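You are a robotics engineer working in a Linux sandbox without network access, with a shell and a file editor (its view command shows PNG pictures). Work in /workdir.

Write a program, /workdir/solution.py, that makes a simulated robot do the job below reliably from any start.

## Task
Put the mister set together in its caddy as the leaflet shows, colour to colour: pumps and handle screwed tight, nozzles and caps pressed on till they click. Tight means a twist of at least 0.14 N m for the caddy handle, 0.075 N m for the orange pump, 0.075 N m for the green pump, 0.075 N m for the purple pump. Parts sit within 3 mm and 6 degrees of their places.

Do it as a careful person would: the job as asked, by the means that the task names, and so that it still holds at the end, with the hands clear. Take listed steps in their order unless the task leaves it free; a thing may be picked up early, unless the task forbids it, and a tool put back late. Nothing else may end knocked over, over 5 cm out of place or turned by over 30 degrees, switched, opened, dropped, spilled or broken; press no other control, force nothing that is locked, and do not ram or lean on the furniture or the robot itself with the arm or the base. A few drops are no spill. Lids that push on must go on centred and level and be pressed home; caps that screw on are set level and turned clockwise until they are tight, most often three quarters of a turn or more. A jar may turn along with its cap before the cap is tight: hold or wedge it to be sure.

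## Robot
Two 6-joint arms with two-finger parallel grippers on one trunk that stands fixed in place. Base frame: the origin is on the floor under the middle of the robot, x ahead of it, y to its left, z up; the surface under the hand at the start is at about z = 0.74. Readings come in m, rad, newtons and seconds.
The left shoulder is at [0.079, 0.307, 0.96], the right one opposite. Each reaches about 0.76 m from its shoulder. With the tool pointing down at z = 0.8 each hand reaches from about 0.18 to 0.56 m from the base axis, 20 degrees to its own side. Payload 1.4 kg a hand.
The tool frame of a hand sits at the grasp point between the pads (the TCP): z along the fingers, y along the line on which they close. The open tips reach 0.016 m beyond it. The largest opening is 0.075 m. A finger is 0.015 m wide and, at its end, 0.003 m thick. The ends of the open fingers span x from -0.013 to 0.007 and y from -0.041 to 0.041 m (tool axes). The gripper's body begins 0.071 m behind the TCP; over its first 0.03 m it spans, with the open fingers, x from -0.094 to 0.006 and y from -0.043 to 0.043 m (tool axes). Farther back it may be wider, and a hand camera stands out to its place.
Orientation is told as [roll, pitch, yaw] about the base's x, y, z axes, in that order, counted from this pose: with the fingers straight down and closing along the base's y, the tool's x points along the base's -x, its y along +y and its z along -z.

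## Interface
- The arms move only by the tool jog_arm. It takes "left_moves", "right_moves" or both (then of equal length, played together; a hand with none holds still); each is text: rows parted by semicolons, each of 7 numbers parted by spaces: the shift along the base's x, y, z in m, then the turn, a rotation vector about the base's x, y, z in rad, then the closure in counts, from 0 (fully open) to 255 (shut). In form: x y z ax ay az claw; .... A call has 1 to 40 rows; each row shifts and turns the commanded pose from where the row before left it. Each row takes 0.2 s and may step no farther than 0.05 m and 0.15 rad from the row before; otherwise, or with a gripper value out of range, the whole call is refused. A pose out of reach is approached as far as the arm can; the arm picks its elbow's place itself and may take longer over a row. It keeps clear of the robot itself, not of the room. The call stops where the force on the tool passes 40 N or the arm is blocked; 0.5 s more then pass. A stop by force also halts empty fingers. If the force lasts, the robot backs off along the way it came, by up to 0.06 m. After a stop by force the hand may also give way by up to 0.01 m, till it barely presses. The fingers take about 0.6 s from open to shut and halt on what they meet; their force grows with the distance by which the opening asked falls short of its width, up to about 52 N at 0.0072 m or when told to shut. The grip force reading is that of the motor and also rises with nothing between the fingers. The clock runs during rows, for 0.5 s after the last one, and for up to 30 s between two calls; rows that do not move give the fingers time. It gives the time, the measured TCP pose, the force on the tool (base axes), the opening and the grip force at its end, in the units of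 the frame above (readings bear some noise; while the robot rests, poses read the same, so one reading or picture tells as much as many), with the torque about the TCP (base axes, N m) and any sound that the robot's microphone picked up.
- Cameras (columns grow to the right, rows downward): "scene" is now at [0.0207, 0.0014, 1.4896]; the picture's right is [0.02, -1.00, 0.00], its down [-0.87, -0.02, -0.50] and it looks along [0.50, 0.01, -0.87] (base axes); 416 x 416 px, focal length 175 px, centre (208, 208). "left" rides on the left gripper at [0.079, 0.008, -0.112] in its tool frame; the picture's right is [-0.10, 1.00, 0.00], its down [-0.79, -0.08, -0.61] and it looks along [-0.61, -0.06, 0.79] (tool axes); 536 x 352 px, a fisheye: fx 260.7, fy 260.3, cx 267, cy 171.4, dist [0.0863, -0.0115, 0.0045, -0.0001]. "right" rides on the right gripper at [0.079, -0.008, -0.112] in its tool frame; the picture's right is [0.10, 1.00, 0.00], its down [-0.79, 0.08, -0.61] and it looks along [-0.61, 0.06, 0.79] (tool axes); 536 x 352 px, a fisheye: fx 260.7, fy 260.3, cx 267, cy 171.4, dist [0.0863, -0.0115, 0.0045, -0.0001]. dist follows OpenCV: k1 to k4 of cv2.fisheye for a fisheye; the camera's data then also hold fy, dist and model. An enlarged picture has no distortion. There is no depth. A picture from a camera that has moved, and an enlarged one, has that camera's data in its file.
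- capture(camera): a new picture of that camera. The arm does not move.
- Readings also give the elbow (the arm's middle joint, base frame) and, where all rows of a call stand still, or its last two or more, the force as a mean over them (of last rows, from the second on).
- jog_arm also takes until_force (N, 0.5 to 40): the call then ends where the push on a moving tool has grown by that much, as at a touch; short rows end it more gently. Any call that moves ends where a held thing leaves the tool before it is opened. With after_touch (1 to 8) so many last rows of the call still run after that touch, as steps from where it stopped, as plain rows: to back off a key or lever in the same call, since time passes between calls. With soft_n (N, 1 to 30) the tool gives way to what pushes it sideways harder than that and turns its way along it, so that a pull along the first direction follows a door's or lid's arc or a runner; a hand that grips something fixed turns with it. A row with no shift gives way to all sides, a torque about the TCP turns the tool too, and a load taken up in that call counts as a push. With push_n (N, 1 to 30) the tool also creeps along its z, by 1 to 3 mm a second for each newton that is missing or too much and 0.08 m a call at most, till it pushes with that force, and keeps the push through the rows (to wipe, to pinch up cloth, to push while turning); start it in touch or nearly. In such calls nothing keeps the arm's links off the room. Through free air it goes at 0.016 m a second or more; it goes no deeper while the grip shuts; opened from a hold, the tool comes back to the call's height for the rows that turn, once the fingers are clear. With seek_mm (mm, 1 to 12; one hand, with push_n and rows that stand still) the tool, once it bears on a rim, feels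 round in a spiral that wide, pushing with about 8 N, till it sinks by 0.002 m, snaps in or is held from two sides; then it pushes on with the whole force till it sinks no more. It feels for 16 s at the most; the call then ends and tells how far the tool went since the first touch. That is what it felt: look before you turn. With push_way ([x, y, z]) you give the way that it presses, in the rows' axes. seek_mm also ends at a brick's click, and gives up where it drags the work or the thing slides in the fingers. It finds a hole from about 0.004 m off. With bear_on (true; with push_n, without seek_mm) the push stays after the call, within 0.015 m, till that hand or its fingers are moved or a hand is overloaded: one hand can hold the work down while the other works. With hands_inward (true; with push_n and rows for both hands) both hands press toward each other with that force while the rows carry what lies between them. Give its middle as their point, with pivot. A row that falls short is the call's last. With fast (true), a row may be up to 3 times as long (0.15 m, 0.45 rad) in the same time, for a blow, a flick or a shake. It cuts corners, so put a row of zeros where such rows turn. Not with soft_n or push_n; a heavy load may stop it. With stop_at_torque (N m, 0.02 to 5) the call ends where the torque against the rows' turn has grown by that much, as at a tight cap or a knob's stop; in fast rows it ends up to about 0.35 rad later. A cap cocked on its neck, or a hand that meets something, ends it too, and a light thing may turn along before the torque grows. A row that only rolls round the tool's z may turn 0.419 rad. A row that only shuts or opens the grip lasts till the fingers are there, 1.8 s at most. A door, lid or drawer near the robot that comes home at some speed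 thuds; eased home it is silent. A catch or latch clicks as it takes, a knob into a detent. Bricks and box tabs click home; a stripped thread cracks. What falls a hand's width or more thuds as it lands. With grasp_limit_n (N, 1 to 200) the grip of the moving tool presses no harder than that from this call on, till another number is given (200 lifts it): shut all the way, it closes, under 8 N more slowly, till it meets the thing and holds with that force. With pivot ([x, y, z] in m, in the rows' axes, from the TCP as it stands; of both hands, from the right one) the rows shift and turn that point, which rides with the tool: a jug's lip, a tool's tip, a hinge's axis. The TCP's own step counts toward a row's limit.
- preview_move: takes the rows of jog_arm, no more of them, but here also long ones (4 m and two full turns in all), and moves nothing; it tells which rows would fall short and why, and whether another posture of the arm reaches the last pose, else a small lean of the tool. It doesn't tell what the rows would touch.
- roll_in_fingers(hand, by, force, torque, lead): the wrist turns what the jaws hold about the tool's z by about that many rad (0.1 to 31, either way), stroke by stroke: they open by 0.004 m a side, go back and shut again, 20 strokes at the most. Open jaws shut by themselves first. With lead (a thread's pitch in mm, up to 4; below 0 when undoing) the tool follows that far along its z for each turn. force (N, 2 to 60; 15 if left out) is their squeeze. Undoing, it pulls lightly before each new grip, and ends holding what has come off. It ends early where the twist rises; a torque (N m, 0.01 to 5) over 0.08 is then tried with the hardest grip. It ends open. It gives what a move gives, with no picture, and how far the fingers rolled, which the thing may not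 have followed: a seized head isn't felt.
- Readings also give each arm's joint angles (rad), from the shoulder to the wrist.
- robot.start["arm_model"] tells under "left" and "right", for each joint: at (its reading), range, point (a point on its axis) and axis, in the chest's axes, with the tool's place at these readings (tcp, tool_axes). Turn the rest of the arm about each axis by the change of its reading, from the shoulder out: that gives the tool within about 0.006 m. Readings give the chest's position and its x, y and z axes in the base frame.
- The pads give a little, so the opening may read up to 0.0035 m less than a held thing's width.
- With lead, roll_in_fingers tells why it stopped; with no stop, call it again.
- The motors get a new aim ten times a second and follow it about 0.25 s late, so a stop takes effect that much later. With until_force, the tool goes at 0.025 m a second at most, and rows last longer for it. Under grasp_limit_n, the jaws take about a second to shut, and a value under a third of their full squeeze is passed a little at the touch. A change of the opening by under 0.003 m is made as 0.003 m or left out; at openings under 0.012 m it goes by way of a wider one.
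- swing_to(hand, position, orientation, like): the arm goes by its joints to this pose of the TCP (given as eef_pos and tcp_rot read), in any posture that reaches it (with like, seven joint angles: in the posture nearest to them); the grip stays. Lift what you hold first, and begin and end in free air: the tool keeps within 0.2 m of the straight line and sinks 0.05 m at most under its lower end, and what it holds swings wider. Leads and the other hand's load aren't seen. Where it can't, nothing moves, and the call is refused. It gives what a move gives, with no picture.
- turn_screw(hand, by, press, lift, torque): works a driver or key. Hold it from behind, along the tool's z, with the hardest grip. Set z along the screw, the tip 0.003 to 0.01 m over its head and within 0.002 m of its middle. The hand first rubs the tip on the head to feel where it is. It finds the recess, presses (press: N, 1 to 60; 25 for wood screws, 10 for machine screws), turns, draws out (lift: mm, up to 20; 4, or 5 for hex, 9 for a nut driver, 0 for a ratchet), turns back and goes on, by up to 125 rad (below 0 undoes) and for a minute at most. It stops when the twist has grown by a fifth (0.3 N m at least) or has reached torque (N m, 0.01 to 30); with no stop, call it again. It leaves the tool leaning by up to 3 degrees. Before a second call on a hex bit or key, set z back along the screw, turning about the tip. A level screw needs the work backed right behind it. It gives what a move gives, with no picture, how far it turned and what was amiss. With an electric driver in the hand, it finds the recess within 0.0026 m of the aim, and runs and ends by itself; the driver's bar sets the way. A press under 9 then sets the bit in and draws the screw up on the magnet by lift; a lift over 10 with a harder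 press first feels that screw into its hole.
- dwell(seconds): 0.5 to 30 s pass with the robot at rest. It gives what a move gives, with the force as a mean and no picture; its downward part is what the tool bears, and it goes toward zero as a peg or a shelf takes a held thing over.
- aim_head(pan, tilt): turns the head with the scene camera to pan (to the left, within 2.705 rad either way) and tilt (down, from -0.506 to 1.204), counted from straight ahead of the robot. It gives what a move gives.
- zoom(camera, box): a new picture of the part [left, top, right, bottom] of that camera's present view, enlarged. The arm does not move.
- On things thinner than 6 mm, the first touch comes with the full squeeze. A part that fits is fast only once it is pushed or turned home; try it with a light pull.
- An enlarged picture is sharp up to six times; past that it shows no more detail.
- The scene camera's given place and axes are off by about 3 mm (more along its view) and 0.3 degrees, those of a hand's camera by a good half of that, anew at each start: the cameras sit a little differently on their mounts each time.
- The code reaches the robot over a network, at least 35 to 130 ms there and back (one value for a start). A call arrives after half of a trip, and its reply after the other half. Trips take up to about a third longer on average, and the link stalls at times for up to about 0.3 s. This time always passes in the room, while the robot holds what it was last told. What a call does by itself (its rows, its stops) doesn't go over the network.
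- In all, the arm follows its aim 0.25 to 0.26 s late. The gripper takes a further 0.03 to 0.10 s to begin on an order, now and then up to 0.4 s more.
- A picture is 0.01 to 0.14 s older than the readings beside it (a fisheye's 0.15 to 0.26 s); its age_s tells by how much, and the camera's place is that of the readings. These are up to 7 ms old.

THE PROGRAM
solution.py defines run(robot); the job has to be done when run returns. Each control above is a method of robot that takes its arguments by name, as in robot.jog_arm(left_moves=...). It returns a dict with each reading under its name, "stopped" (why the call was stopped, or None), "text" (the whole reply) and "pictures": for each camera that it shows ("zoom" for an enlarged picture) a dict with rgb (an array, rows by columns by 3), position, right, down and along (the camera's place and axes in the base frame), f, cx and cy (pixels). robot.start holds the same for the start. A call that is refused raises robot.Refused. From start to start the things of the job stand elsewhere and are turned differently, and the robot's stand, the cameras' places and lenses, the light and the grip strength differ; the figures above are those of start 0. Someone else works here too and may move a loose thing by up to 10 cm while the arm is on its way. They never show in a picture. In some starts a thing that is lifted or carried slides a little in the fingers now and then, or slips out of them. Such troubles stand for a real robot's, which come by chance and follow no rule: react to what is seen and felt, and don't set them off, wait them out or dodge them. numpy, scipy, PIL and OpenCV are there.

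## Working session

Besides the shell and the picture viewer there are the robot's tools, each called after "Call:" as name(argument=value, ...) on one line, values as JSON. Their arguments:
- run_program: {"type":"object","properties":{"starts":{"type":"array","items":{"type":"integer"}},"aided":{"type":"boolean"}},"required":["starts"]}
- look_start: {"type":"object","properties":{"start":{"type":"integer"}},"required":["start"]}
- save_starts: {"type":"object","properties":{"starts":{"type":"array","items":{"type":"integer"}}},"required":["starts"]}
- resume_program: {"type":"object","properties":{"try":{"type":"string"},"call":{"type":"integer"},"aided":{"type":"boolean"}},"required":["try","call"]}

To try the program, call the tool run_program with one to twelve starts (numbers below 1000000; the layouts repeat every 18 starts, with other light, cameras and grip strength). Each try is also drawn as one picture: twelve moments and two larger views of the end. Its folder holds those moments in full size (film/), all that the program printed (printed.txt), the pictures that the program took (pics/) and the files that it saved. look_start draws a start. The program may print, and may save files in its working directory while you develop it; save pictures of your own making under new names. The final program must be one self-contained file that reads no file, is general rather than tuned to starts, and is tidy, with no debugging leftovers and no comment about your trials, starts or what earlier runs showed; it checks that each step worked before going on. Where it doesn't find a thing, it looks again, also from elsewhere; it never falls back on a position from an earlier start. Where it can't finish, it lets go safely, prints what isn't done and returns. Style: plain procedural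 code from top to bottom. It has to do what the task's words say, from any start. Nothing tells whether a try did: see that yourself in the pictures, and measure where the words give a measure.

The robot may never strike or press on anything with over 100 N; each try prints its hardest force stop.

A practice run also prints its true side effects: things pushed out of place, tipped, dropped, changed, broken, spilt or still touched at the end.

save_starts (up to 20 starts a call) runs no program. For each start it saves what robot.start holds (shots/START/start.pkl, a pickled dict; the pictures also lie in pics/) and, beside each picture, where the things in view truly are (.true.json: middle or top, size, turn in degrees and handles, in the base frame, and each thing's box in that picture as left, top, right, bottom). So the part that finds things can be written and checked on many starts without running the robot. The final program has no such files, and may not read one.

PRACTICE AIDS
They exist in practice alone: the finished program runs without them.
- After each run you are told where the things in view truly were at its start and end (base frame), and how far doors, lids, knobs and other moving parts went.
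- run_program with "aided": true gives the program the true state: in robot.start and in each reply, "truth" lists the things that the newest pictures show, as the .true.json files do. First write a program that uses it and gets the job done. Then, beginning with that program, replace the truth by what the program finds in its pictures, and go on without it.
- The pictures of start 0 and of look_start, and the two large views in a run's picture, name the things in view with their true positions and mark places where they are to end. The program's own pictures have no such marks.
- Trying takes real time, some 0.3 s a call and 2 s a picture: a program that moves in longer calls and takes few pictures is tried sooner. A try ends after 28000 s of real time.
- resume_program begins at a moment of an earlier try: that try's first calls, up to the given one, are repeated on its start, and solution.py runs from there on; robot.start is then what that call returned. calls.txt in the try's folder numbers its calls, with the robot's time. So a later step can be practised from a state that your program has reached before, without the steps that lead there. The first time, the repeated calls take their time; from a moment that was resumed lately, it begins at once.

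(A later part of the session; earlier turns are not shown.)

```bash
cd /workdir && cat src/p9_assembly.py
```

```text
# ---------------------------------------------------------------- setting a part on its seat

# For each kind: the height of its place over its seat's foot; how far above that place it begins its way down, passes
# over its seat, meets the seat's mouth and comes to rest by itself; and the step by which it feels for the mouth.
FITS = {kind: dict(zip(('place', 'rise', 'clear', 'mouth', 'rest', 'step'), np.array(heights) * MM)) for kind, heights in {
    'funnel': (9, 50, 17, 16, 0, 0.8), 'bottle': (9, 50, 17.6, 17, 0, 0.7), 'pump': (17.5, 95, 65.2, 10.2, 6, 3.0),
    'nozzle': (79.2, 40, 7.7, 7.5, 7.5, 1.3), 'cap': (71, 52, 22, 8, 8, 1.0), 'handle': (28.4, 42, 12.6, 12.3, 4, 1.2)}.items()}
# Steps ahead of the camera, the way in which a picture tells least, and across.
SEARCH = ((0, 0), (1, 0), (-1, 0), (0, 0), (2, 0), (-2, 0), (0.5, 0.6), (-0.5, -0.6), (3, 0), (-3, 0), (0.5, -0.6), (-0.5, 0.6))
PUSH_GRIPS = {'nozzle': 45, 'cap': 35}


def seat_of(name):
    kind, colour = PARTS[name]
    return {'pump': '%s bottle' % colour, 'nozzle': '%s pump' % colour, 'cap': '%s pump' % colour}.get(kind, 'caddy')


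def place_of(name):
    kind, colour = PARTS[name]
    across = {'bottle': SOCKETS.get(colour), 'funnel': FUNNEL_HOLE}.get(kind, (0, 0))
    return things[seat_of(name)]['pose'] @ shift([*across, FITS[kind]['place']])


def stack_under(name):
    """The parts that are set in the socket where this one belongs, from the bottle up."""
    below = itertools.takewhile(lambda other: other != name, PARTS)
    return [other for other in below if PARTS[other][1] == PARTS[name][1] and other in things and things[other]['state'] == 'set']


def moved_to(pose, place):
    """A round part's pose, brought to a place with as little turning as it needs."""
    pose = swing(pose[:3, 2], place[:3, 2]) @ pose
    return shift(place[:3, 3] - pose[:3, 3]) @ pose


def refit_caddy(view, reach):
    """Fit the caddy to a picture, starting from where it would stand level on the table. Tells how well it shows."""
    before = things['caddy']['pose']
    before = standing_at([*before[:2, 3], heading(before[:, 0])], world['table'])
    pose, share, _ = fit(view, [('caddy', np.eye(4))], before, before @ shift(UP * CADDY_TOP),
                         [reach, reach, 1 * MM, 0.002, 0.002, 5 * reach], reach, others_than('caddy'))
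    if share > 0.6:
        set_caddy(pose)
    return share


def glance_at_caddy(hand):
    refit_caddy(look(hand, apply(things['caddy']['pose'], UP * CADDY_TOP), 0.11), 6 * MM)


def refit_seat(view, name, reach):
    """Fit what a part goes on to a picture: the caddy, or the stack in its socket. Tells how well it shows."""
    if seat_of(name) == 'caddy':
        return refit_caddy(view, reach)
    stack = stack_under(name)
    pieces = [(things[part]['kind'], inverse(things[stack[0]]['pose']) @ things[part]['pose']) for part in stack]
    socket = place_of(stack[0])
    pose, share, _ = fit(view, pieces, socket, socket, [1.5 * MM, 1.5 * MM, 1 * MM, 0.008, 0.008, 0], reach, others_than(*stack))
    if share > 0.5:
        for part, (_, inner) in zip(stack, pieces):
            things[part]['pose'] = pose @ inner
    return share


def look_at_seat(hand, name):
    """A picture of a part together with its seat."""
    ends = np.array([middle_of(things[name]), place_of(name)[:3, 3] - UP * 15 * MM])
    return look(hand, ends.mean(0), length(ends[1] - ends[0]) / 2 + (70 if seat_of(name) == 'caddy' else 30) * MM)


def check_both(hand, name, reach):
    """Measure the held part and its seat in one picture."""
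    view = look_at_seat(hand, name)
    check_load(hand, view)
    if refit_seat(view, name, reach) < 0.5 and in_picture(view, project(view, place_of(name)[:3, 3]), 40):
        raise Trouble('the seat of the %s is not where it was' % name)


def lip_of(name):
    """The point of a part, in its own frame, that meets the seat's mouth."""
    return UP * (56 * MM if things[name]['kind'] == 'pump' else 0)


def enter(hand, name, spin):
    """Bring a held part down on its seat. Plunges that end in the air show by how much the aim must be trimmed."""
    arm, kind, lip = arms[hand], things[name]['kind'], lip_of(name)
    heights = FITS[kind]
    lead = lead_down(hand, shift(UP * heights['mouth']) @ spin @ inverse(arm['hold']))
    trim = np.zeros(3)

    def go_to(height, drop):
        goal = shift(offset) @ moved_to(spin, place_of(name)) @ shift(UP * height)
        plunge(hand, shift(trim) @ goal @ inverse(arm['hold']), max(drop, height_over_place(name) - height), lead)
        miss = apply(things[name]['pose'], lip) - apply(goal, lip)
        say('   plunge to %.1f' % (height * 1000), 'miss', miss * 1000, 'trim', trim * 1000)
        if max(length(miss), length(trim)) > 14 * MM:
            raise Trouble('the %s is held up on its way down' % name)
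        return miss

    ahead = level(heading(spin[:3, 3] - camera_now(hand)[:3, 3]))
    for attempt, (out, across) in enumerate(SEARCH):
        offset = (out * ahead + across * np.cross(UP, ahead)) * heights['step']
        say('  attempt', name, attempt)
        if attempt == 0:
            trim = trim - go_to(heights['clear'] + 13 * MM, 18 * MM)
        trim = trim - go_to(heights['clear'] + 6 * MM, 18 * MM) * (0.8 if attempt == 0 else 0.3)
        check_both(hand, name, 4 * MM)
        if kind == 'pump' and any(go_to(heights['clear'] - depth, 18 * MM)[2] > 4 * MM for depth in (8 * MM, 24 * MM)):
            continue
        for count in range(5):
            miss = go_to(heights['mouth'] + 4.5 * MM, 18 * MM)
            trim = trim - 0.5 * miss
            if length(miss[:2]) < (0.45 + 0.1 * count) * MM and abs(miss[2]) < 2 * MM:
                break
        if kind in PUSH_GRIPS:
            go_to(heights['mouth'] - 1.5 * MM, 24 * MM)
            if press_home(hand, name, 14) or not comes_free(hand, name):
                return
        else:
            go_to(heights['mouth'] - (3 if kind == 'pump' else 6) * MM, 27 * MM)
            if kind == 'pump' or height_over_place(name) < heights['mouth'] - 3 * MM:
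                sink(hand, max(height_over_place(name) - heights['rest'], 0), apply(arm['hold'], lip), 3)
                return
    raise Trouble('the %s does not go in' % name)


def height_over_place(name):
    return apply(inverse(place_of(name)), things[name]['pose'][:3, 3])[2]


def inspect(hand, name, heights):
    """Look at a part that has been left on its seat at one of some heights. Gives its height over its place."""
    thing = things[name]
    thing['pose'] = place_of(name) @ shift(UP * heights[0])
    view = look_at_seat(hand, name)
    refit_seat(view, name, 4 * MM)
    starts = [place_of(name) @ shift(UP * height) for height in heights]
    others = others_than(name, *stack_under(name)[1:])
    pose, share, _ = max((fit(view, [(thing['kind'], np.eye(4))], start, start, [0.5 * MM, 0.5 * MM, 2 * MM, 0.02, 0.02, 0],
                              3 * MM, others) for start in starts), key=lambda result: result[1])
    off = apply(inverse(place_of(name)), pose[:3, 3])
    say('  inspect', name, 'off', off * 1000, 'tilt %.1f' % np.degrees(angle_between(pose[:3, 2], UP)), 'share %.2f' % share)
    if share < 0.5:
        del things[name]
        raise Trouble('the %s is not on its seat' % name)
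    thing['pose'] = pose
    return off[2]


def height_seen(hand, name):
    """The height of a held part over its place by a picture alone, which holds also while the arm is bent by a load."""
    view = look_at_seat(hand, name)
    check_load(hand, view)
    stack = stack_under(name)
    pump = things[seat_of(name)]['pose']
    pieces = [(things[part]['kind'], inverse(pump) @ things[part]['pose']) for part in stack]
    frame = pump @ shift(UP * FITS[things[name]['kind']]['place'])
    pose, share, _ = fit(view, pieces, pump, frame, [5 * MM] * 3 + [0.03, 0.03, 0], 11 * MM, others_than(*stack), 0)
    if share < 0.5:
        raise Trouble('the seat of the %s does not show' % name)
    eye, foot = apply(inverse(pose @ inverse(pump) @ frame), [view['eye'], things[name]['pose'][:3, 3]])
    height = eye[2] - (foot - eye)[2] * (eye[:2] @ (foot - eye)[:2]) / length((foot - eye)[:2]) ** 2
    say('   seen height %.1f' % (height * 1000), 'foot', foot * 1000, 'tilt', np.degrees(pose[:2, 2]))
    return height


def press_home(hand, name, proof=None):
    """Press a held part down harder and harder till it snaps; but stop if it has not given way at the proof force.

    Tells whether it snapped or gave way.
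    """
    arm = arms[hand]
    squeeze(hand, PUSH_GRIPS[things[name]['kind']])
    aim, load, caught = arm['aim'], bearing(hand, arm['q'], arm['hold'][:3, 3], 1.0), False
    for force in range(2, 30, 3):
        send(hand, np.linspace(arm['aim'], aim + force * load, 4)[1:])
        say('   press', force, world['reading'][hand + '_ft_force'], 'height %.1f' % (height_over_place(name) * 1000))
        if arm['snapped']:
            caught = True
            break
        if proof and force == 2:
            touch = height_seen(hand, name)
        if force == proof:
            caught = height_seen(hand, name) < touch - 1 * MM
            if not caught:
                break
    send(hand, np.linspace(arm['aim'], aim + 2 * load, force // 4 + 2)[1:])
    return caught


def comes_free(hand, name):
    """Lift a held part a little and tell whether its seat stays behind; if that comes along, put both back."""
    tool = tool_now(hand)
    glide(hand, shift(UP * 11 * MM) @ tool, 0.3, learn=False)
    if height_seen(hand, name) > FITS[things[name]['kind']]['mouth'] + 3 * MM:
        return True
    glide(hand, tool, 0.3, learn=False)
    return False


def count_as_set(name):
    things[name].update(state='set', pose=place_of(name))


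def leave_on_seat(hand, name):
    """Let go of a part on its seat, and see how it sits."""
    thing = things[name]
    kind, heights = thing['kind'], FITS[thing['kind']]
    expected = heights['rest'] * (kind in THREADS)
    leeway = {'pump': 8 * MM, 'handle': 3.5 * MM}.get(kind, 2 * MM if kind in PUSH_GRIPS and not arms[hand]['snapped'] else 4.5 * MM)
    let_go(hand, 'started')
    back_off(hand)
    height = inspect(hand, name, [expected, heights['mouth']])
    thing.update({'out of sight': True, 'seen closely': True})
    if height > expected + leeway or angle_between(thing['pose'][:3, 2], UP) > 0.09:
        thing['state'] = 'started' if kind in (*PUSH_GRIPS, 'pump') else 'loose'
        raise Trouble('the %s has not gone home' % name)
    if kind not in THREADS:
        count_as_set(name)


def set_on_seat(hand, name, spin):
    """Bring a held part to its seat and leave it there, pushed home unless it is to be screwed."""
    hover = shift(UP * FITS[things[name]['kind']]['rise']) @ spin @ inverse(arms[hand]['hold'])
    travel(hand, motor_angles(hand, hover)[0], pace=0.7)
    rest(hand)
    if seat_of(name) != 'caddy':
        glance_at_caddy(hand)
    check_both(hand, name, 8 * MM)
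    enter(hand, name, spin)
    leave_on_seat(hand, name)


def press_again(name):
    """Take hold of a part that has not gone home and press it home, or else lift it off."""
    hand = grasp(name)
    if press_home(hand, name) or not comes_free(hand, name):
        leave_on_seat(hand, name)
    else:
        lift(hand, 30 * MM)


# ---------------------------------------------------------------- screwing

# For each kind: the thread's pitch.
THREADS = {'pump': 3 * MM, 'handle': 1 * MM}
STROKE_STEP = np.radians(6)


def plan_strokes(name):
    """The hand, and its poses about the foot of a part, for the longest easy stroke clockwise."""
    kind, foot = things[name]['kind'], shift(place_of(name)[:3, 3] + UP * FITS[things[name]['kind']]['rest'] / 2)
    best = (-np.inf, None, None)
    for hand, lean in itertools.product(HANDS, np.radians(np.arange(-20, 61, 10))):
        yaws = azimuth_from(hand, foot[:3, 3]) + np.arange(np.pi, -np.pi, -STROKE_STEP)
        tools = np.array([turn(UP * yaw) for yaw in yaws]) @ inverse(hold_for(kind, lean))
        cost = strain_of(hand, foot @ tools, GRIPS[kind][1] + 12 * MM, around(name), 12 * MM)
        q = motor_angles(hand, foot @ tools)[0]
        cost[1:][np.abs(np.diff(q, axis=0)).max(1) > 0.4] = np.inf
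        for count in range(4, 19):
            windows = np.lib.stride_tricks.sliding_window_view(cost, count + 1)
            scores = 5 * np.log(count) - (windows.max(1) + windows.mean(1)) / 2
            if scores.max() > best[0]:
                best = (scores.max(), hand, tools[np.argmax(scores):][:count + 1])
                note = (np.degrees(lean), count * 6, windows[np.argmax(scores)].max())
    if best[1] is None:
        raise Cramped('neither hand has room to turn the %s' % name, foot[:3, 3])
    say(' strokes', name, best[1], 'lean %.0f sweep %d cost %.1f' % note)
    return best[1:]


def twist_of(reading, hand, axis):
    """The clockwise twist (N m) that the hand gives about the upright line through a point."""
    lever = np.array(reading[hand + '_eef_pos']) - axis
    return (np.array(reading[hand + '_moment']) + np.cross(lever, reading[hand + '_ft_force']))[2]


def stroke_once(hand, name, tools, grip, push, **stop):
    """Grip a part, turn it while bearing down, let go and turn back. Gives the angle turned and the twist at its end."""
    arm, kind = arms[hand], things[name]['kind']
    tools = shift(things[name]['pose'][:3, 3]) @ tools
    axis = things[name]['pose'][:3, 3] + UP * GRIPS[kind][0]
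    point = apply(inverse(tools[0]), axis)
    path = motor_angles(hand, tools)[0]
    follow(hand, [path[0]], 0.3, learn=False)
    if abs(squeeze(hand, grip) + 1.5 * MM - GRIPS[kind][1]) > 4.5 * MM:
        raise Trouble('the fingers have missed the %s' % name)
    pressed = np.array([q + bearing(hand, q, point, push) for q in path])
    pressed += np.clip(np.gradient(pressed, axis=0) / 0.003, -1, 1) * arm['band'] - arm['bias']
    send(hand, np.linspace(arm['aim'], pressed[0], push // 5 + 2)[1:])
    before = tool_now(hand)
    try:
        reading = send(hand, pressed[1:], **stop)
    except Stopped as stopped:
        reading = stopped.args[1]
        if not stop or 'orque' not in str(reading['stopped']):
            raise
    turned = -rotation_vector(tool_now(hand) @ inverse(before))[2]
    twist = twist_of(reading, hand, axis)
    say('   stroke grip %d push %d: turned %.0f twist %.3f' % (grip, push, np.degrees(turned), twist), reading['stopped'],
        'at', (apply(tool_now(hand), point) - axis) * 1000, 'F', reading[hand + '_ft_force'])
    end = np.argmin(length(path - arm['q']))
    send(hand, np.linspace(arm['aim'], arm['q'] - arm['bias'], push // 5 + 2)[1:])
    open_to(hand, GRIPS[kind][1] + 12 * MM)
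    follow(hand, path[end::-1], 0.8, learn=False)
    return turned, twist, bool(reading['stopped'])


def screw_pump(hand, name, tools):
    """Run a pump down on its bottle, then tighten it while bearing down so hard that the bottle holds in its socket."""
    height, turned, tightened = inspect(hand, name, [height_over_place(name)]), 0.0, 0.0
    while tightened < np.radians(240):
        if turned > np.radians(2200):
            raise Trouble('the %s does not run down its thread' % name)
        push = 24 if height < 1.5 * MM else 6 + 6 * int(turned / np.radians(400))
        angle = 0.0
        while angle < np.radians(130):
            angle += max(stroke_once(hand, name, tools, 45 if push > 10 else 25, min(push, 24))[0], STROKE_STEP)
        turned += angle
        tightened += angle * (push >= 24 and height < 1.5 * MM and turned > np.radians(750))
        height = inspect(hand, name, [max(height - angle / (2 * np.pi) * THREADS['pump'], 0), height])
    if height > 1.5 * MM:
        raise Trouble('the %s is not down on its bottle' % name)


def screw_handle(hand, name, tools):
    """Turn the handle till two strokes in a row end early against a firm twist."""
    thing = things[name]
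    turned, checked, firm, limit = thing.get('turned', 0.0), -np.inf, 0, 0.17
    while firm < 2:
        if turned > np.radians(3000) or limit > 0.45:
            raise Trouble('the handle does not come tight')
        height = max(FITS['handle']['rest'] - turned / (2 * np.pi) * THREADS['handle'], 0)
        if turned > checked + np.radians(240):
            checked = turned
            inspect(hand, name, [height])
        thing['pose'] = place_of(name) @ shift(UP * height)
        angle, twist, stopped = stroke_once(hand, name, tools, 26 if turned < np.radians(1900) else 40, 8,
                                            stop_at_torque=limit + 0.05 * firm)
        turned = thing['turned'] = turned + max(angle, STROKE_STEP)
        firm = firm + 1 if stopped and turned > np.radians(1000) else 0
        limit += 0.04 * (stopped and not firm)
    if inspect(hand, name, [0.0]) > 4 * MM:
        raise Trouble('the handle is not down on the caddy')


def screw(name):
    hand, tools = plan_strokes(name)
    kind = things[name]['kind']
    start = shift(things[name]['pose'][:3, 3]) @ tools[0]
    take_turn(hand)
    open_to(hand, GRIPS[kind][1] + 16 * MM)
    travel(hand, motor_angles(hand, shift(unit(UP - start[:3, 2]) * 40 * MM) @ start)[0])
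    rest(hand)
    glance_at_caddy(hand)
    inspect(hand, name, [height_over_place(name)])
    glide(hand, shift(things[name]['pose'][:3, 3]) @ tools[0], 0.3)
    (screw_pump if kind == 'pump' else screw_handle)(hand, name, tools)
    count_as_set(name)
    back_off(hand)
    glance_at_caddy(hand)


# ---------------------------------------------------------------- the job

def is_set(name):
    return name in things and things[name]['state'] == 'set'


def cost_of_taking(name):
    return min([option['cost'] for option in grasps_of(name, False)], default=HOPELESS)


def fenced_in(name):
    """Whether a part would be much harder to take than now, once its turn has come and the caddy has filled."""
    now, cost = dict(things), cost_of_taking(name)
    for other, (kind, colour) in PARTS.items():
        if other != name and STEPS.index(kind) <= STEPS.index(PARTS[name][0]):
            things[other] = dict(new_thing(kind, place_of(other), colour), state='set')
    later = cost_of_taking(name)
    things.clear()
    things.update(now)
    say('  fence', name, 'now %.0f later %.0f' % (cost, later))
    return later > max(AWKWARD, cost + REGRASP_COST)


def clear_the_way():
    """Move aside those parts near the caddy that it would fence in."""
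    for name, (kind, _) in PARTS.items():
        if (kind in STEPS[2:] and name in things and things[name]['state'] == 'loose' and not things[name].get('moved')
                and distance_to(things['caddy'], middle_of(things[name])) < 0.12 and fenced_in(name)):
            move_aside(name)


def make_room(name, point):
    """Move aside the loose part that is nearest to a point where a hand finds no room for another part."""
    near = [(float(distance_to(thing, point)), other) for other, thing in things.items()
            if other in PARTS and other != name and thing['state'] == 'loose' and not thing.get('moved')]
    if near and min(near)[0] < 0.2:
        move_aside(min(near)[1])


def put_in(name):
    """Take a part from wherever it is to its place, putting it down on the way where one grasp will not do."""
    if holder() and arms[holder()]['load'] != name:
        move_aside(arms[holder()]['load'])
    if name not in things:
        survey([name], 6)
    if name not in things:
        raise Trouble('the %s is not to be seen' % name)
    if things[name]['state'] == 'loose':
        things[name]['aside'] = False
    if things[name]['state'] == 'started' and things[name]['kind'] in PUSH_GRIPS:
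        press_again(name)
    for _ in range(4):
        if things[name]['state'] in ('loose', 'held'):
            hand = holder() or pick(name)
            pose, on_seat = plan_put(hand, name)
            (set_on_seat if on_seat else put_down)(hand, name, pose)
    if things[name]['state'] == 'started':
        screw(name)
    if not is_set(name):
        raise Trouble('the %s does not get to its place' % name)


def over_seat(name, leeway):
    """How high a part is over its place, if it is within some leeway of the line up from there."""
    foot = apply(inverse(place_of(name)), things[name]['pose'][:3, 3]) if seat_of(name) in things else np.ones(3)
    return foot[2] if length(foot[:2]) < leeway and foot[2] > -20 * MM else np.inf


def free_hand(hand):
    """Bring a hand out of where it got into trouble. It keeps what it holds, unless that may be caught on its seat."""
    arm, name = arms[hand], arms[hand]['load']
    if name and not still_held(hand):
        let_go(hand, 'loose')
        del things[name]
    elif name and things[name]['kind'] in PUSH_GRIPS and over_seat(name, 12 * MM) < FITS[things[name]['kind']]['mouth'] + MM:
        let_go(hand, 'started')
        things[name]['pose'] = place_of(name) @ shift(UP * FITS[things[name]['kind']]['mouth'] / 2)
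    elif name:
        lift(hand, max(40 * MM, FITS[things[name]['kind']]['rise'] - over_seat(name, 30 * MM)))
        if not refit_load(hand, look_at(hand, name, 10 * MM)):
            things[name]['aside'] = True
    if not arm['load'] and tool_now(hand)[2, 3] < world['table'] + 0.2:
        open_to(hand, min(arm['width'] + 8 * MM, FULL_OPENING))
        back_off(hand)


def recover():
    """After a trouble: get the hands clear and look at the table again."""
    world['upset'] = True
    for hand in HANDS:
        free_hand(hand)
    survey([], 0)


def attempt(step, *arguments):
    """Run a step. Gives the trouble that it ran into, if any."""
    try:
        step(*arguments)
    except (Trouble, world['robot'].Refused) as trouble:
        print('Trouble:', trouble.args[0])
        say('TROUBLE', trouble.args[0], _tb.format_exc().count(', in ') and [line.split(', in ')[-1] for line in _tb.format_exc().split('\n') if ', in ' in line])
        return trouble
    return None


def went_well(step, *arguments):
    """Run a step, and recover if it runs into trouble."""
    world['trouble'] = attempt(step, *arguments)
    for _ in range(3 if world['trouble'] else 0):
        if not attempt(recover):
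            break
    return not world['trouble']


def assemble():
    """Put in the parts step by step, those for the far sockets first, turning to another when one gives trouble."""
    tries, step = dict.fromkeys(PARTS, 0), STEPS[0]
    for _ in range(3):
        if went_well(clear_the_way):
            break
    while not all(map(is_set, PARTS)):
        kind = next(PARTS[name][0] for name in PARTS if not is_set(name))
        if kind != step:
            step = kind
            went_well(survey, [], 0)
        held = holder() and arms[holder()]['load']
        name = min((name for name in PARTS if PARTS[name][0] == kind and not is_set(name)),
                   key=lambda name: (name != held, tries[name], -length(place_of(name)[:2, 3])))
        if tries[name] == 7:
            return
        tries[name] += 1
        if not went_well(put_in, name) and isinstance(world['trouble'], Cramped) and tries[name] > 1:
            went_well(make_room, name, world['trouble'].args[1])


def run(robot):
    start_up(robot)
    if any(not attempt(get_ready) for _ in range(4)):
        assemble()
    for _ in range(2):
        if holder():
            went_well(move_aside, arms[holder()]['load'])
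    for hand in HANDS:
        if arms[hand]['load']:
            attempt(let_go, hand, 'loose')
        attempt(park, hand)
    undone = [name for name in PARTS if not is_set(name)]
    print('Not done: ' + ', '.join(undone) if undone else 'The mister set is together.')
```

```bash
cd /workdir && cat src/p8_handling.py
```

```text
# ---------------------------------------------------------------- choosing grasps

# For each kind: the height at which the pads take it, its width there and the squeeze (N).
GRIPS = {'bottle': (47 * MM, 36 * MM, 30), 'funnel': (37 * MM, 36 * MM, 20), 'pump': (66 * MM, 27 * MM, 30),
         'nozzle': (11 * MM, 14.4 * MM, 30), 'cap': (19 * MM, 27 * MM, 30), 'handle': (131 * MM, 27.6 * MM, 50)}
# Other heights and widths at which a part that is hard to get at can be taken, to be put down in a better place.
SPARE_GRIPS = {'pump': [(10 * MM, 3 * MM), (24 * MM, 3 * MM)], 'handle': [(65 * MM, 8 * MM)], 'bottle': [(20 * MM, 36 * MM)]}
# Ways to grasp: how much wider than the part the jaws open, how far out it sits in them, and what that way costs.
GRASPS = ((20 * MM, 10 * MM, 0), (10 * MM, 10 * MM, 2), (10 * MM, 13 * MM, 4))
PADS = np.array([-4, 0, 10]) * MM
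STAND_OFF = 50 * MM
REGRASP_COST, AWKWARD, HOPELESS = 10, 30, 300


def hold_for(kind, lean, out=PADS[2], height=None):
    """A part's pose in the tool's frame, with its axis crossing the pads and the fingers leaning against it."""
    if height is None:
        upside_down = abs(lean) > 1.7 and kind in ('cap', 'nozzle')
        height = SHAPES[kind]['height'] - GRIPS[kind][0] if upside_down else GRIPS[kind][0]
    return shift([PADS[0], 0, out]) @ inverse(tool_pose(UP * height, 0, lean))


def holds_for(kind, step, out=PADS[2], height=None, span=None):
    """The holds, by their leans in steps of degrees, in which the hand meets a part with its pads alone."""
    balls = hand_balls((span or GRIPS[kind][1]) + 5 * MM)
    holds = {lean: hold_for(kind, np.radians(lean), out, height) for lean in range(-180, 180, step)}
    return {lean: hold for lean, hold in holds.items() if (distance_to(new_thing(kind, hold), balls[:, :3]) > balls[:, 3]).all()}


def squared(hold):
    """The same hold on a round part, with the part's y axis turned as near to the tool's as it goes."""
    return hold @ turn(UP * np.arctan2(-hold[1, 0], hold[1, 1]))


def spins_of(pose, count):
    """Equal poses of a round part, evenly turned about its axis. If it lies, the first has its y axis level."""
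    first = heading(pose[2, :2]) if is_lying(pose) else 0.0
    return np.array([pose @ turn(UP * (first + 2 * np.pi * k / count)) for k in range(count)])


def in_field(hand, point):
    """Whether a point in the tool's frame lies in the field of the hand's camera."""
    _, down, along = apply(inverse(arms[hand]['mount']), point)
    return abs(np.arctan2(down, along)) < 0.6


def strain_of(hand, tools, width, skip, rise=None, watched=(0, 0, 30 * MM)):
    """How awkward it is to come to each of these tool poses; infinite where it cannot be done.

    The tool comes along its fingers, or straight down from a rise. On the way its camera should see the watched point.
    """
    cost, balls = np.full(len(tools), np.inf), hand_balls(width)
    index = np.flatnonzero((tools[:, 2, 2] < -0.3) & (link_angles(arms[hand], tools)[1] > -0.1))
    index = index[(tools[index, 2, :3] @ balls[:, :3].T - balls[:, 3]).min(1) + tools[index, 2, 3] > world['table'] + 0.5 * MM]
    if len(index):
        ways = np.array([tools[index]] * 3)
        ways[..., :3, 3] += np.array([0, 0.4, 1])[:, None, None] * (-STAND_OFF * tools[index, :3, 2] if rise is None else UP * rise)
        q, room = motor_angles(hand, ways)
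        usable = room.min(0) > 0.03
        index, q, room, near = index[usable], q[:, usable], room.min(0)[usable], ways[1, usable]
    if len(index):
        gap = clearance(hand, q.reshape(-1, 6), balls, skip, -10 * MM, 12 * MM).reshape(3, -1).min(0)
        sight = np.linspace(watched, arms[hand]['mount'][:3, 3], 16)[1:]
        sight = sight @ near[:, :3, :3].transpose(0, 2, 1) + near[:, None, :3, 3]
        blind = np.any([distance_to(thing, sight).min(1) < 2 * MM for thing in others_than(*skip)], axis=0)
        blind = blind + 3 * (not in_field(hand, watched))
        cost[index] = np.where(gap > 0.5 * MM, 3 * blind + ((12 * MM - gap) / (4 * MM)) ** 2
                               + (np.maximum(0.2 - room, 0) / 0.08) ** 2 + (np.maximum(1.25 - q[..., 2].min(0), 0) / 0.2) ** 2
                               + (1 + tools[index, 2, 2]) / 0.17 + 8 * np.abs(tools[index, 2, 1]) + 0.3 * q[0, :, 5] ** 2, np.inf)
    return cost


def around(name):
    """The names of a part and of what it is fitted on, which do not count as being in the hand's way."""
    return [name] + [other for other in stack_under(name) if PARTS[other][0] != 'bottle' or PARTS[name][0] == 'pump']


def grasps_of(name, thorough):
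    """The ways to take a part, the easiest first."""
    thing = things[name]
    kind = thing['kind']
    spins = spins_of(thing['pose'], 60 if thorough else 30)
    grips = [(None, GRIPS[kind][1])] + SPARE_GRIPS.get(kind, []) * (thorough and thing['state'] == 'loose')
    found = {}
    for (height, span), (extra, out, price) in itertools.product(grips, GRASPS):
        holds = holds_for(kind, 5 if thorough else 10, out, height, span)
        tools = spins @ inverse(np.array(list(holds.values())))[:, None]
        for hand in HANDS:
            costs = price + strain_of(hand, tools.reshape(-1, 4, 4), span + extra, around(name)).reshape(len(holds), -1)
            for lean, row, cost in zip(holds, tools, costs):
                if cost.min() < found.get((hand, height, lean), {'cost': np.inf})['cost']:
                    found[hand, height, lean] = dict(cost=cost.min(), hand=hand, hold=holds[lean], tool=row[np.argmin(cost)],
                                                     span=span, opening=span + extra)
    return sorted(found.values(), key=lambda grasp: grasp['cost'])


def best_spin(hand, name, hold, count=30):
    """The easiest way to bring a part down on its seat in this hold: the cost, and the part's pose."""
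    kind = things[name]['kind']
    if things[name].get('aside') or abs(apply(inverse(hold), PADS)[2] - GRIPS[kind][0]) > 20 * MM:
        return np.inf, None
    poses = spins_of(place_of(name), count)
    cost = 1.5 * strain_of(hand, poses @ inverse(hold), GRIPS[kind][1] + 8 * MM, around(name), FITS[kind]['rise'],
                           apply(hold, lip_of(name)))
    return cost.min(), poses[np.argmin(cost)]


def resting_places(name):
    """Poses in which a part can be put down on bare table, as groups of equal spins."""
    kind = things[name]['kind']
    spots = table_grid(0.02)
    spots = spots[outside_field(spots) < -0.01]
    room = np.min([distance_to(other, spots + UP * 0.01) - 0.03 * (other['kind'] == 'caddy') for other in others_than(name)], axis=0)
    chosen = []
    for spot in spots[np.argsort(-room)][:np.sum(room > 0.03)]:
        if len(chosen) < 30 and all(length(spot - other) > 0.055 for other in chosen):
            chosen.append(spot)
    poses = [at_rest(kind, spot, yaw, tilt) for spot in chosen for tilt in SHAPES[kind]['tilts'][:1 + world['upset']]
             for yaw in (np.arange(0, 6.28, 0.42) if np.sin(tilt) > 0.5 else [0])]
    balls = load_balls(kind, np.eye(4))[:, :3]
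    points = np.array([apply(pose, balls) for pose in poses]).reshape(-1, len(balls), 3)
    free = np.min([distance_to(other, points).min(1) for other in others_than(name)], axis=0) > 0.012
    return [spins_of(pose, 2 if is_lying(pose) else 20) for pose, clear in zip(poses, free) if clear]


def resting_strain(hand, name, places, hold):
    """For each resting place, the strain of its easiest spin in this hold, and that spin."""
    width = GRIPS[things[name]['kind']][1] + GRASPS[0][0]
    cost = strain_of(hand, np.concatenate(places) @ inverse(hold), width, [name], STAND_OFF)
    groups = np.split(cost, np.cumsum([len(place) for place in places])[:-1])
    return np.array([group.min() for group in groups]), [place[np.argmin(group)] for place, group in zip(places, groups)]


def stops_for(name):
    """The places where a part may be put down on its way, and the cost of getting it from each to its seat."""
    places = resting_places(name)
    if not places:
        return None
    holds = list(itertools.product(HANDS, holds_for(things[name]['kind'], 10).values()))
    strain = np.array([resting_strain(hand, name, places, hold)[0] for hand, hold in holds])
    holding = direct = np.array([0.0 if things[name].get('aside') else best_spin(hand, name, hold)[0] for hand, hold in holds])
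    for _ in range(3):
        resting = (strain + holding[:, None]).min(0) + REGRASP_COST
        holding = np.minimum(direct, (strain + resting).min(1))
    return places, np.minimum(resting, HOPELESS)


def way_on(hand, name, hold, stops):
    """The easiest way on for a part in a hold: the cost, the part's next pose, and whether that is on its seat."""
    way = (*best_spin(hand, name, hold, 60), True)
    if stops:
        strain, poses = resting_strain(hand, name, stops[0], hold)
        k = np.argmin(strain + stops[1])
        way = min(way, (strain[k] + stops[1][k], poses[k], False), key=lambda option: option[0])
    return way


def plan_pick(name):
    """The grasp with which a part gets to its seat most easily, if need be by way of resting places."""
    least, best, stops = HOPELESS, None, None
    for thorough in (False, True):
        grasps = grasps_of(name, thorough) if least > AWKWARD else []
        for detour in (False, True):
            for option in grasps:
                if option['cost'] + detour * (REGRASP_COST + 5) < least:
                    stops = stops or detour and stops_for(name)
                    cost = option['cost'] + way_on(option['hand'], name, option['hold'], detour and stops)[0]
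                    if cost < least:
                        least, best = cost, option
    if best is None:
        raise Cramped('neither hand can get the %s to its place' % name, place_of(name)[:3, 3] if grasps else middle_of(things[name]))
    say(' plan', name, best['hand'], 'lean %.0f' % np.degrees(np.arctan2(best['hold'][0, 2], -best['hold'][2, 2])), 'span %.0f' % (best['span'] * 1000),
        'open %.0f' % (best['opening'] * 1000), 'grasp %.1f total %.1f' % (best['cost'], least))
    return best


def plan_put(hand, name):
    """The pose to which to take a held part, and whether that is on its seat or at a resting place."""
    way = way_on(hand, name, arms[hand]['hold'], None)
    if way[0] > REGRASP_COST + 5:
        way = way_on(hand, name, arms[hand]['hold'], stops_for(name))
    if not np.isfinite(way[0]):
        raise Trouble('the %s cannot be set down as it is held' % name)
    say(' put: cost %.1f' % way[0], 'seat' if way[2] else way[1][:3, 3] * 1000, way[1][:3, 2])
    return way[1:]


# ---------------------------------------------------------------- picking and putting down

def look_at(hand, name, reach):
    return look(hand, middle_of(things[name]), things[name]['extent'] + reach)


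def holder():
    return next((hand for hand in HANDS if arms[hand]['load']), None)


def still_held(hand):
    arm = arms[hand]
    return not arm['lost'] and abs(arm['width'] + 1.5 * MM - arm['span']) < 4.5 * MM


def refit_load(hand, view):
    """Fit the held part's pose in the fingers to a picture, searching wider if it has slid or swung. Tells whether it shows."""
    arm = arms[hand]
    if not still_held(hand):
        raise Trouble('the %s has slipped out' % arm['load'])
    thing, tool = things[arm['load']], tool_now(hand)
    pieces = [(thing['kind'], np.eye(4))]
    frame = shift(apply(tool, PADS)) @ swing(level(heading(tool[:, 1])), tool[:3, 1]) @ turn(UP * (heading(tool[:, 1]) - np.pi / 2))
    pose, share, _ = fit(view, pieces, thing['pose'], frame, [0.7 * MM, 1 * MM, 1.5 * MM, 0.015, 0.025, 0.015], 3 * MM)
    for angle, slide in itertools.product((0, -0.2, 0.2, -0.45, 0.45, -0.8, 0.8, -1.2, 1.2), (0, -10 * MM)):
        if share < 0.7:
            start = frame @ shift(UP * slide) @ turn([0, angle, 0]) @ inverse(frame) @ thing['pose']
            wide, wide_share, _ = fit(view, pieces, start, frame, [1.5 * MM, 1 * MM, 6 * MM, 0.015, 0.15, 0.015], 8 * MM)
            if wide_share > share + 0.1:
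                pose, share = wide, wide_share
    if share > 0.45:
        arm['hold'] = squared(inverse(tool) @ pose)
        thing['pose'] = tool @ arm['hold']
    return share > 0.45


def check_load(hand, view):
    if not refit_load(hand, view):
        raise Trouble('the %s is not in the hand as it should be' % arms[hand]['load'])


def hover_at(name):
    """Bring a hand in front of a part and look at the part again. Gives the grasp, or nothing if it will no longer do."""
    if is_lying(things[name]['pose']) and not things[name].get('seen closely'):
        look_closely(name)
    plan, thing = plan_pick(name), things[name]
    hand, before = plan['hand'], thing['pose']
    take_turn(hand)
    open_to(hand, FULL_OPENING if plan['opening'] > 45 * MM else plan['opening'] + 15 * MM)
    travel(hand, motor_angles(hand, plan['tool'] @ shift(-UP * STAND_OFF))[0])
    open_to(hand, plan['opening'])
    if thing['state'] == 'started':
        inspect(hand, name, [height_over_place(name)])
    else:
        refit_resting(look_at(hand, name, 25 * MM), name)
    tool = moved_to(before, thing['pose']) @ inverse(before) @ plan['tool']
    near = length(six_of(inverse(plan['tool']) @ tool) * [1, 1, 1, 0.05, 0.05, 0.05]) < 15 * MM
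    if near and np.isfinite(strain_of(hand, tool[None], plan['opening'] - 3 * MM, around(name))[0]):
        return dict(plan, tool=tool)
    return None


def grasp(name):
    """Take hold of a part. Gives the hand that holds it."""
    plan = hover_at(name) or hover_at(name) or hover_at(name)
    if not plan:
        raise Trouble('the %s keeps moving' % name)
    hand, thing = plan['hand'], things[name]
    glide(hand, plan['tool'] @ shift(-UP * 25 * MM))
    glide(hand, plan['tool'], 0.3)
    squeeze(hand, GRIPS[thing['kind']][2])
    hold = inverse(tool_now(hand)) @ thing['pose']
    off_centre = apply(hold, apply(inverse(plan['hold']), PADS) * UP)[1]
    arms[hand].update(load=name, hold=squared(shift([0, -off_centre, 0]) @ hold), span=plan['span'], lost=False, snapped=False)
    thing['state'] = 'held'
    if not still_held(hand):
        raise Trouble('the fingers have missed the %s' % name)
    return hand


def pick(name):
    hand = grasp(name)
    lift(hand, 40 * MM)
    check_load(hand, look_at(hand, name, 5 * MM))
    return hand


def lift(hand, height):
    """Raise the tool, or as much of that as the arm can; first draw it out from under what is over its load."""
    tool = tool_now(hand)
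    balls, skip = balls_now(hand), around(arms[hand]['load']) if arms[hand]['load'] else ()
    ways = [[unit(UP - back * tool[:3, 2]) * height * share] for share in (1, 0.6) for back in (0, 0.6, 3)]
    ways += [[UP * 8 * MM, level(yaw) * out, UP * height] for out in (0.025, 0.05) for yaw in np.arange(0, 6.28, 0.524)]
    best = (-np.inf, None)
    for steps in ways:
        corners = [tool] + [shift(offset) @ tool for offset in np.cumsum(steps, 0)]
        path, room = (np.concatenate(column) for column in zip(*(line(hand, a, b) for a, b in zip(corners, corners[1:]))))
        gap = min(clearance(hand, path, balls, skip, -10 * MM)[1:].min(), 3 * MM) + min(room.min(), 0) - (len(steps) - 1) * MM
        best = max(best, (gap, path), key=lambda way: way[0])
    follow(hand, best[1], 0.4)
    rest(hand)


def let_go(hand, state):
    """Ease off whatever the hand presses with, and open it."""
    arm = arms[hand]
    follow(hand, [arm['q']], learn=False)
    things[arm['load']]['state'], arm['load'] = state, None
    open_to(hand, arm['width'] + 10 * MM)


def back_off(hand):
    """Draw the open fingers back from a part, by the way that is clearest."""
    tool = tool_now(hand)
    paths = [line(hand, tool, shift(unit(up * UP - tool[:3, 2]) * 45 * MM) @ tool) for up in (1, 0, 10)]
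    balls = balls_now(hand)
    gaps = [min(clearance(hand, path, balls, (), -10 * MM).min(), 2 * MM) + min(room.min(), 0) for path, room in paths]
    follow(hand, paths[np.argmax(gaps)][0], 0.5)
    rest(hand)


def put_down(hand, name, pose):
    """Set a held part down on the table; from a little higher if it does not show how it sits in the fingers."""
    arm = arms[hand]
    travel(hand, motor_angles(hand, shift(UP * STAND_OFF) @ pose @ inverse(arm['hold']))[0], pace=0.7)
    rest(hand)
    unseen = not refit_load(hand, look_at(hand, name, 5 * MM))
    tool = shift(UP * 12 * MM * unseen) @ moved_to(things[name]['pose'], pose) @ inverse(arm['hold'])
    lead = lead_down(hand, tool)
    plunge(hand, shift(UP * 10 * MM) @ tool, STAND_OFF - 10 * MM, lead)
    miss = tool_now(hand)[2, 3] - tool[2, 3] - 10 * MM
    plunge(hand, shift(-UP * (miss + 2 * MM)) @ tool, 21 * MM, lead)
    things[name].update({'out of sight': False, 'seen closely': True, 'aside': False})
    let_go(hand, 'loose')
    things[name]['pose'] = shift((things[name]['pose'] - pose)[:3, 3] * [1, 1, 0]) @ pose
    back_off(hand)
    refit_resting(look_at(hand, name, 25 * MM), name)


def move_aside(name):
    """Put a part down where it is easy to get at and in nothing's way."""
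    things[name].update(aside=True, moved=True)
    hand = holder() or pick(name)
    put_down(hand, name, plan_put(hand, name)[0])
```

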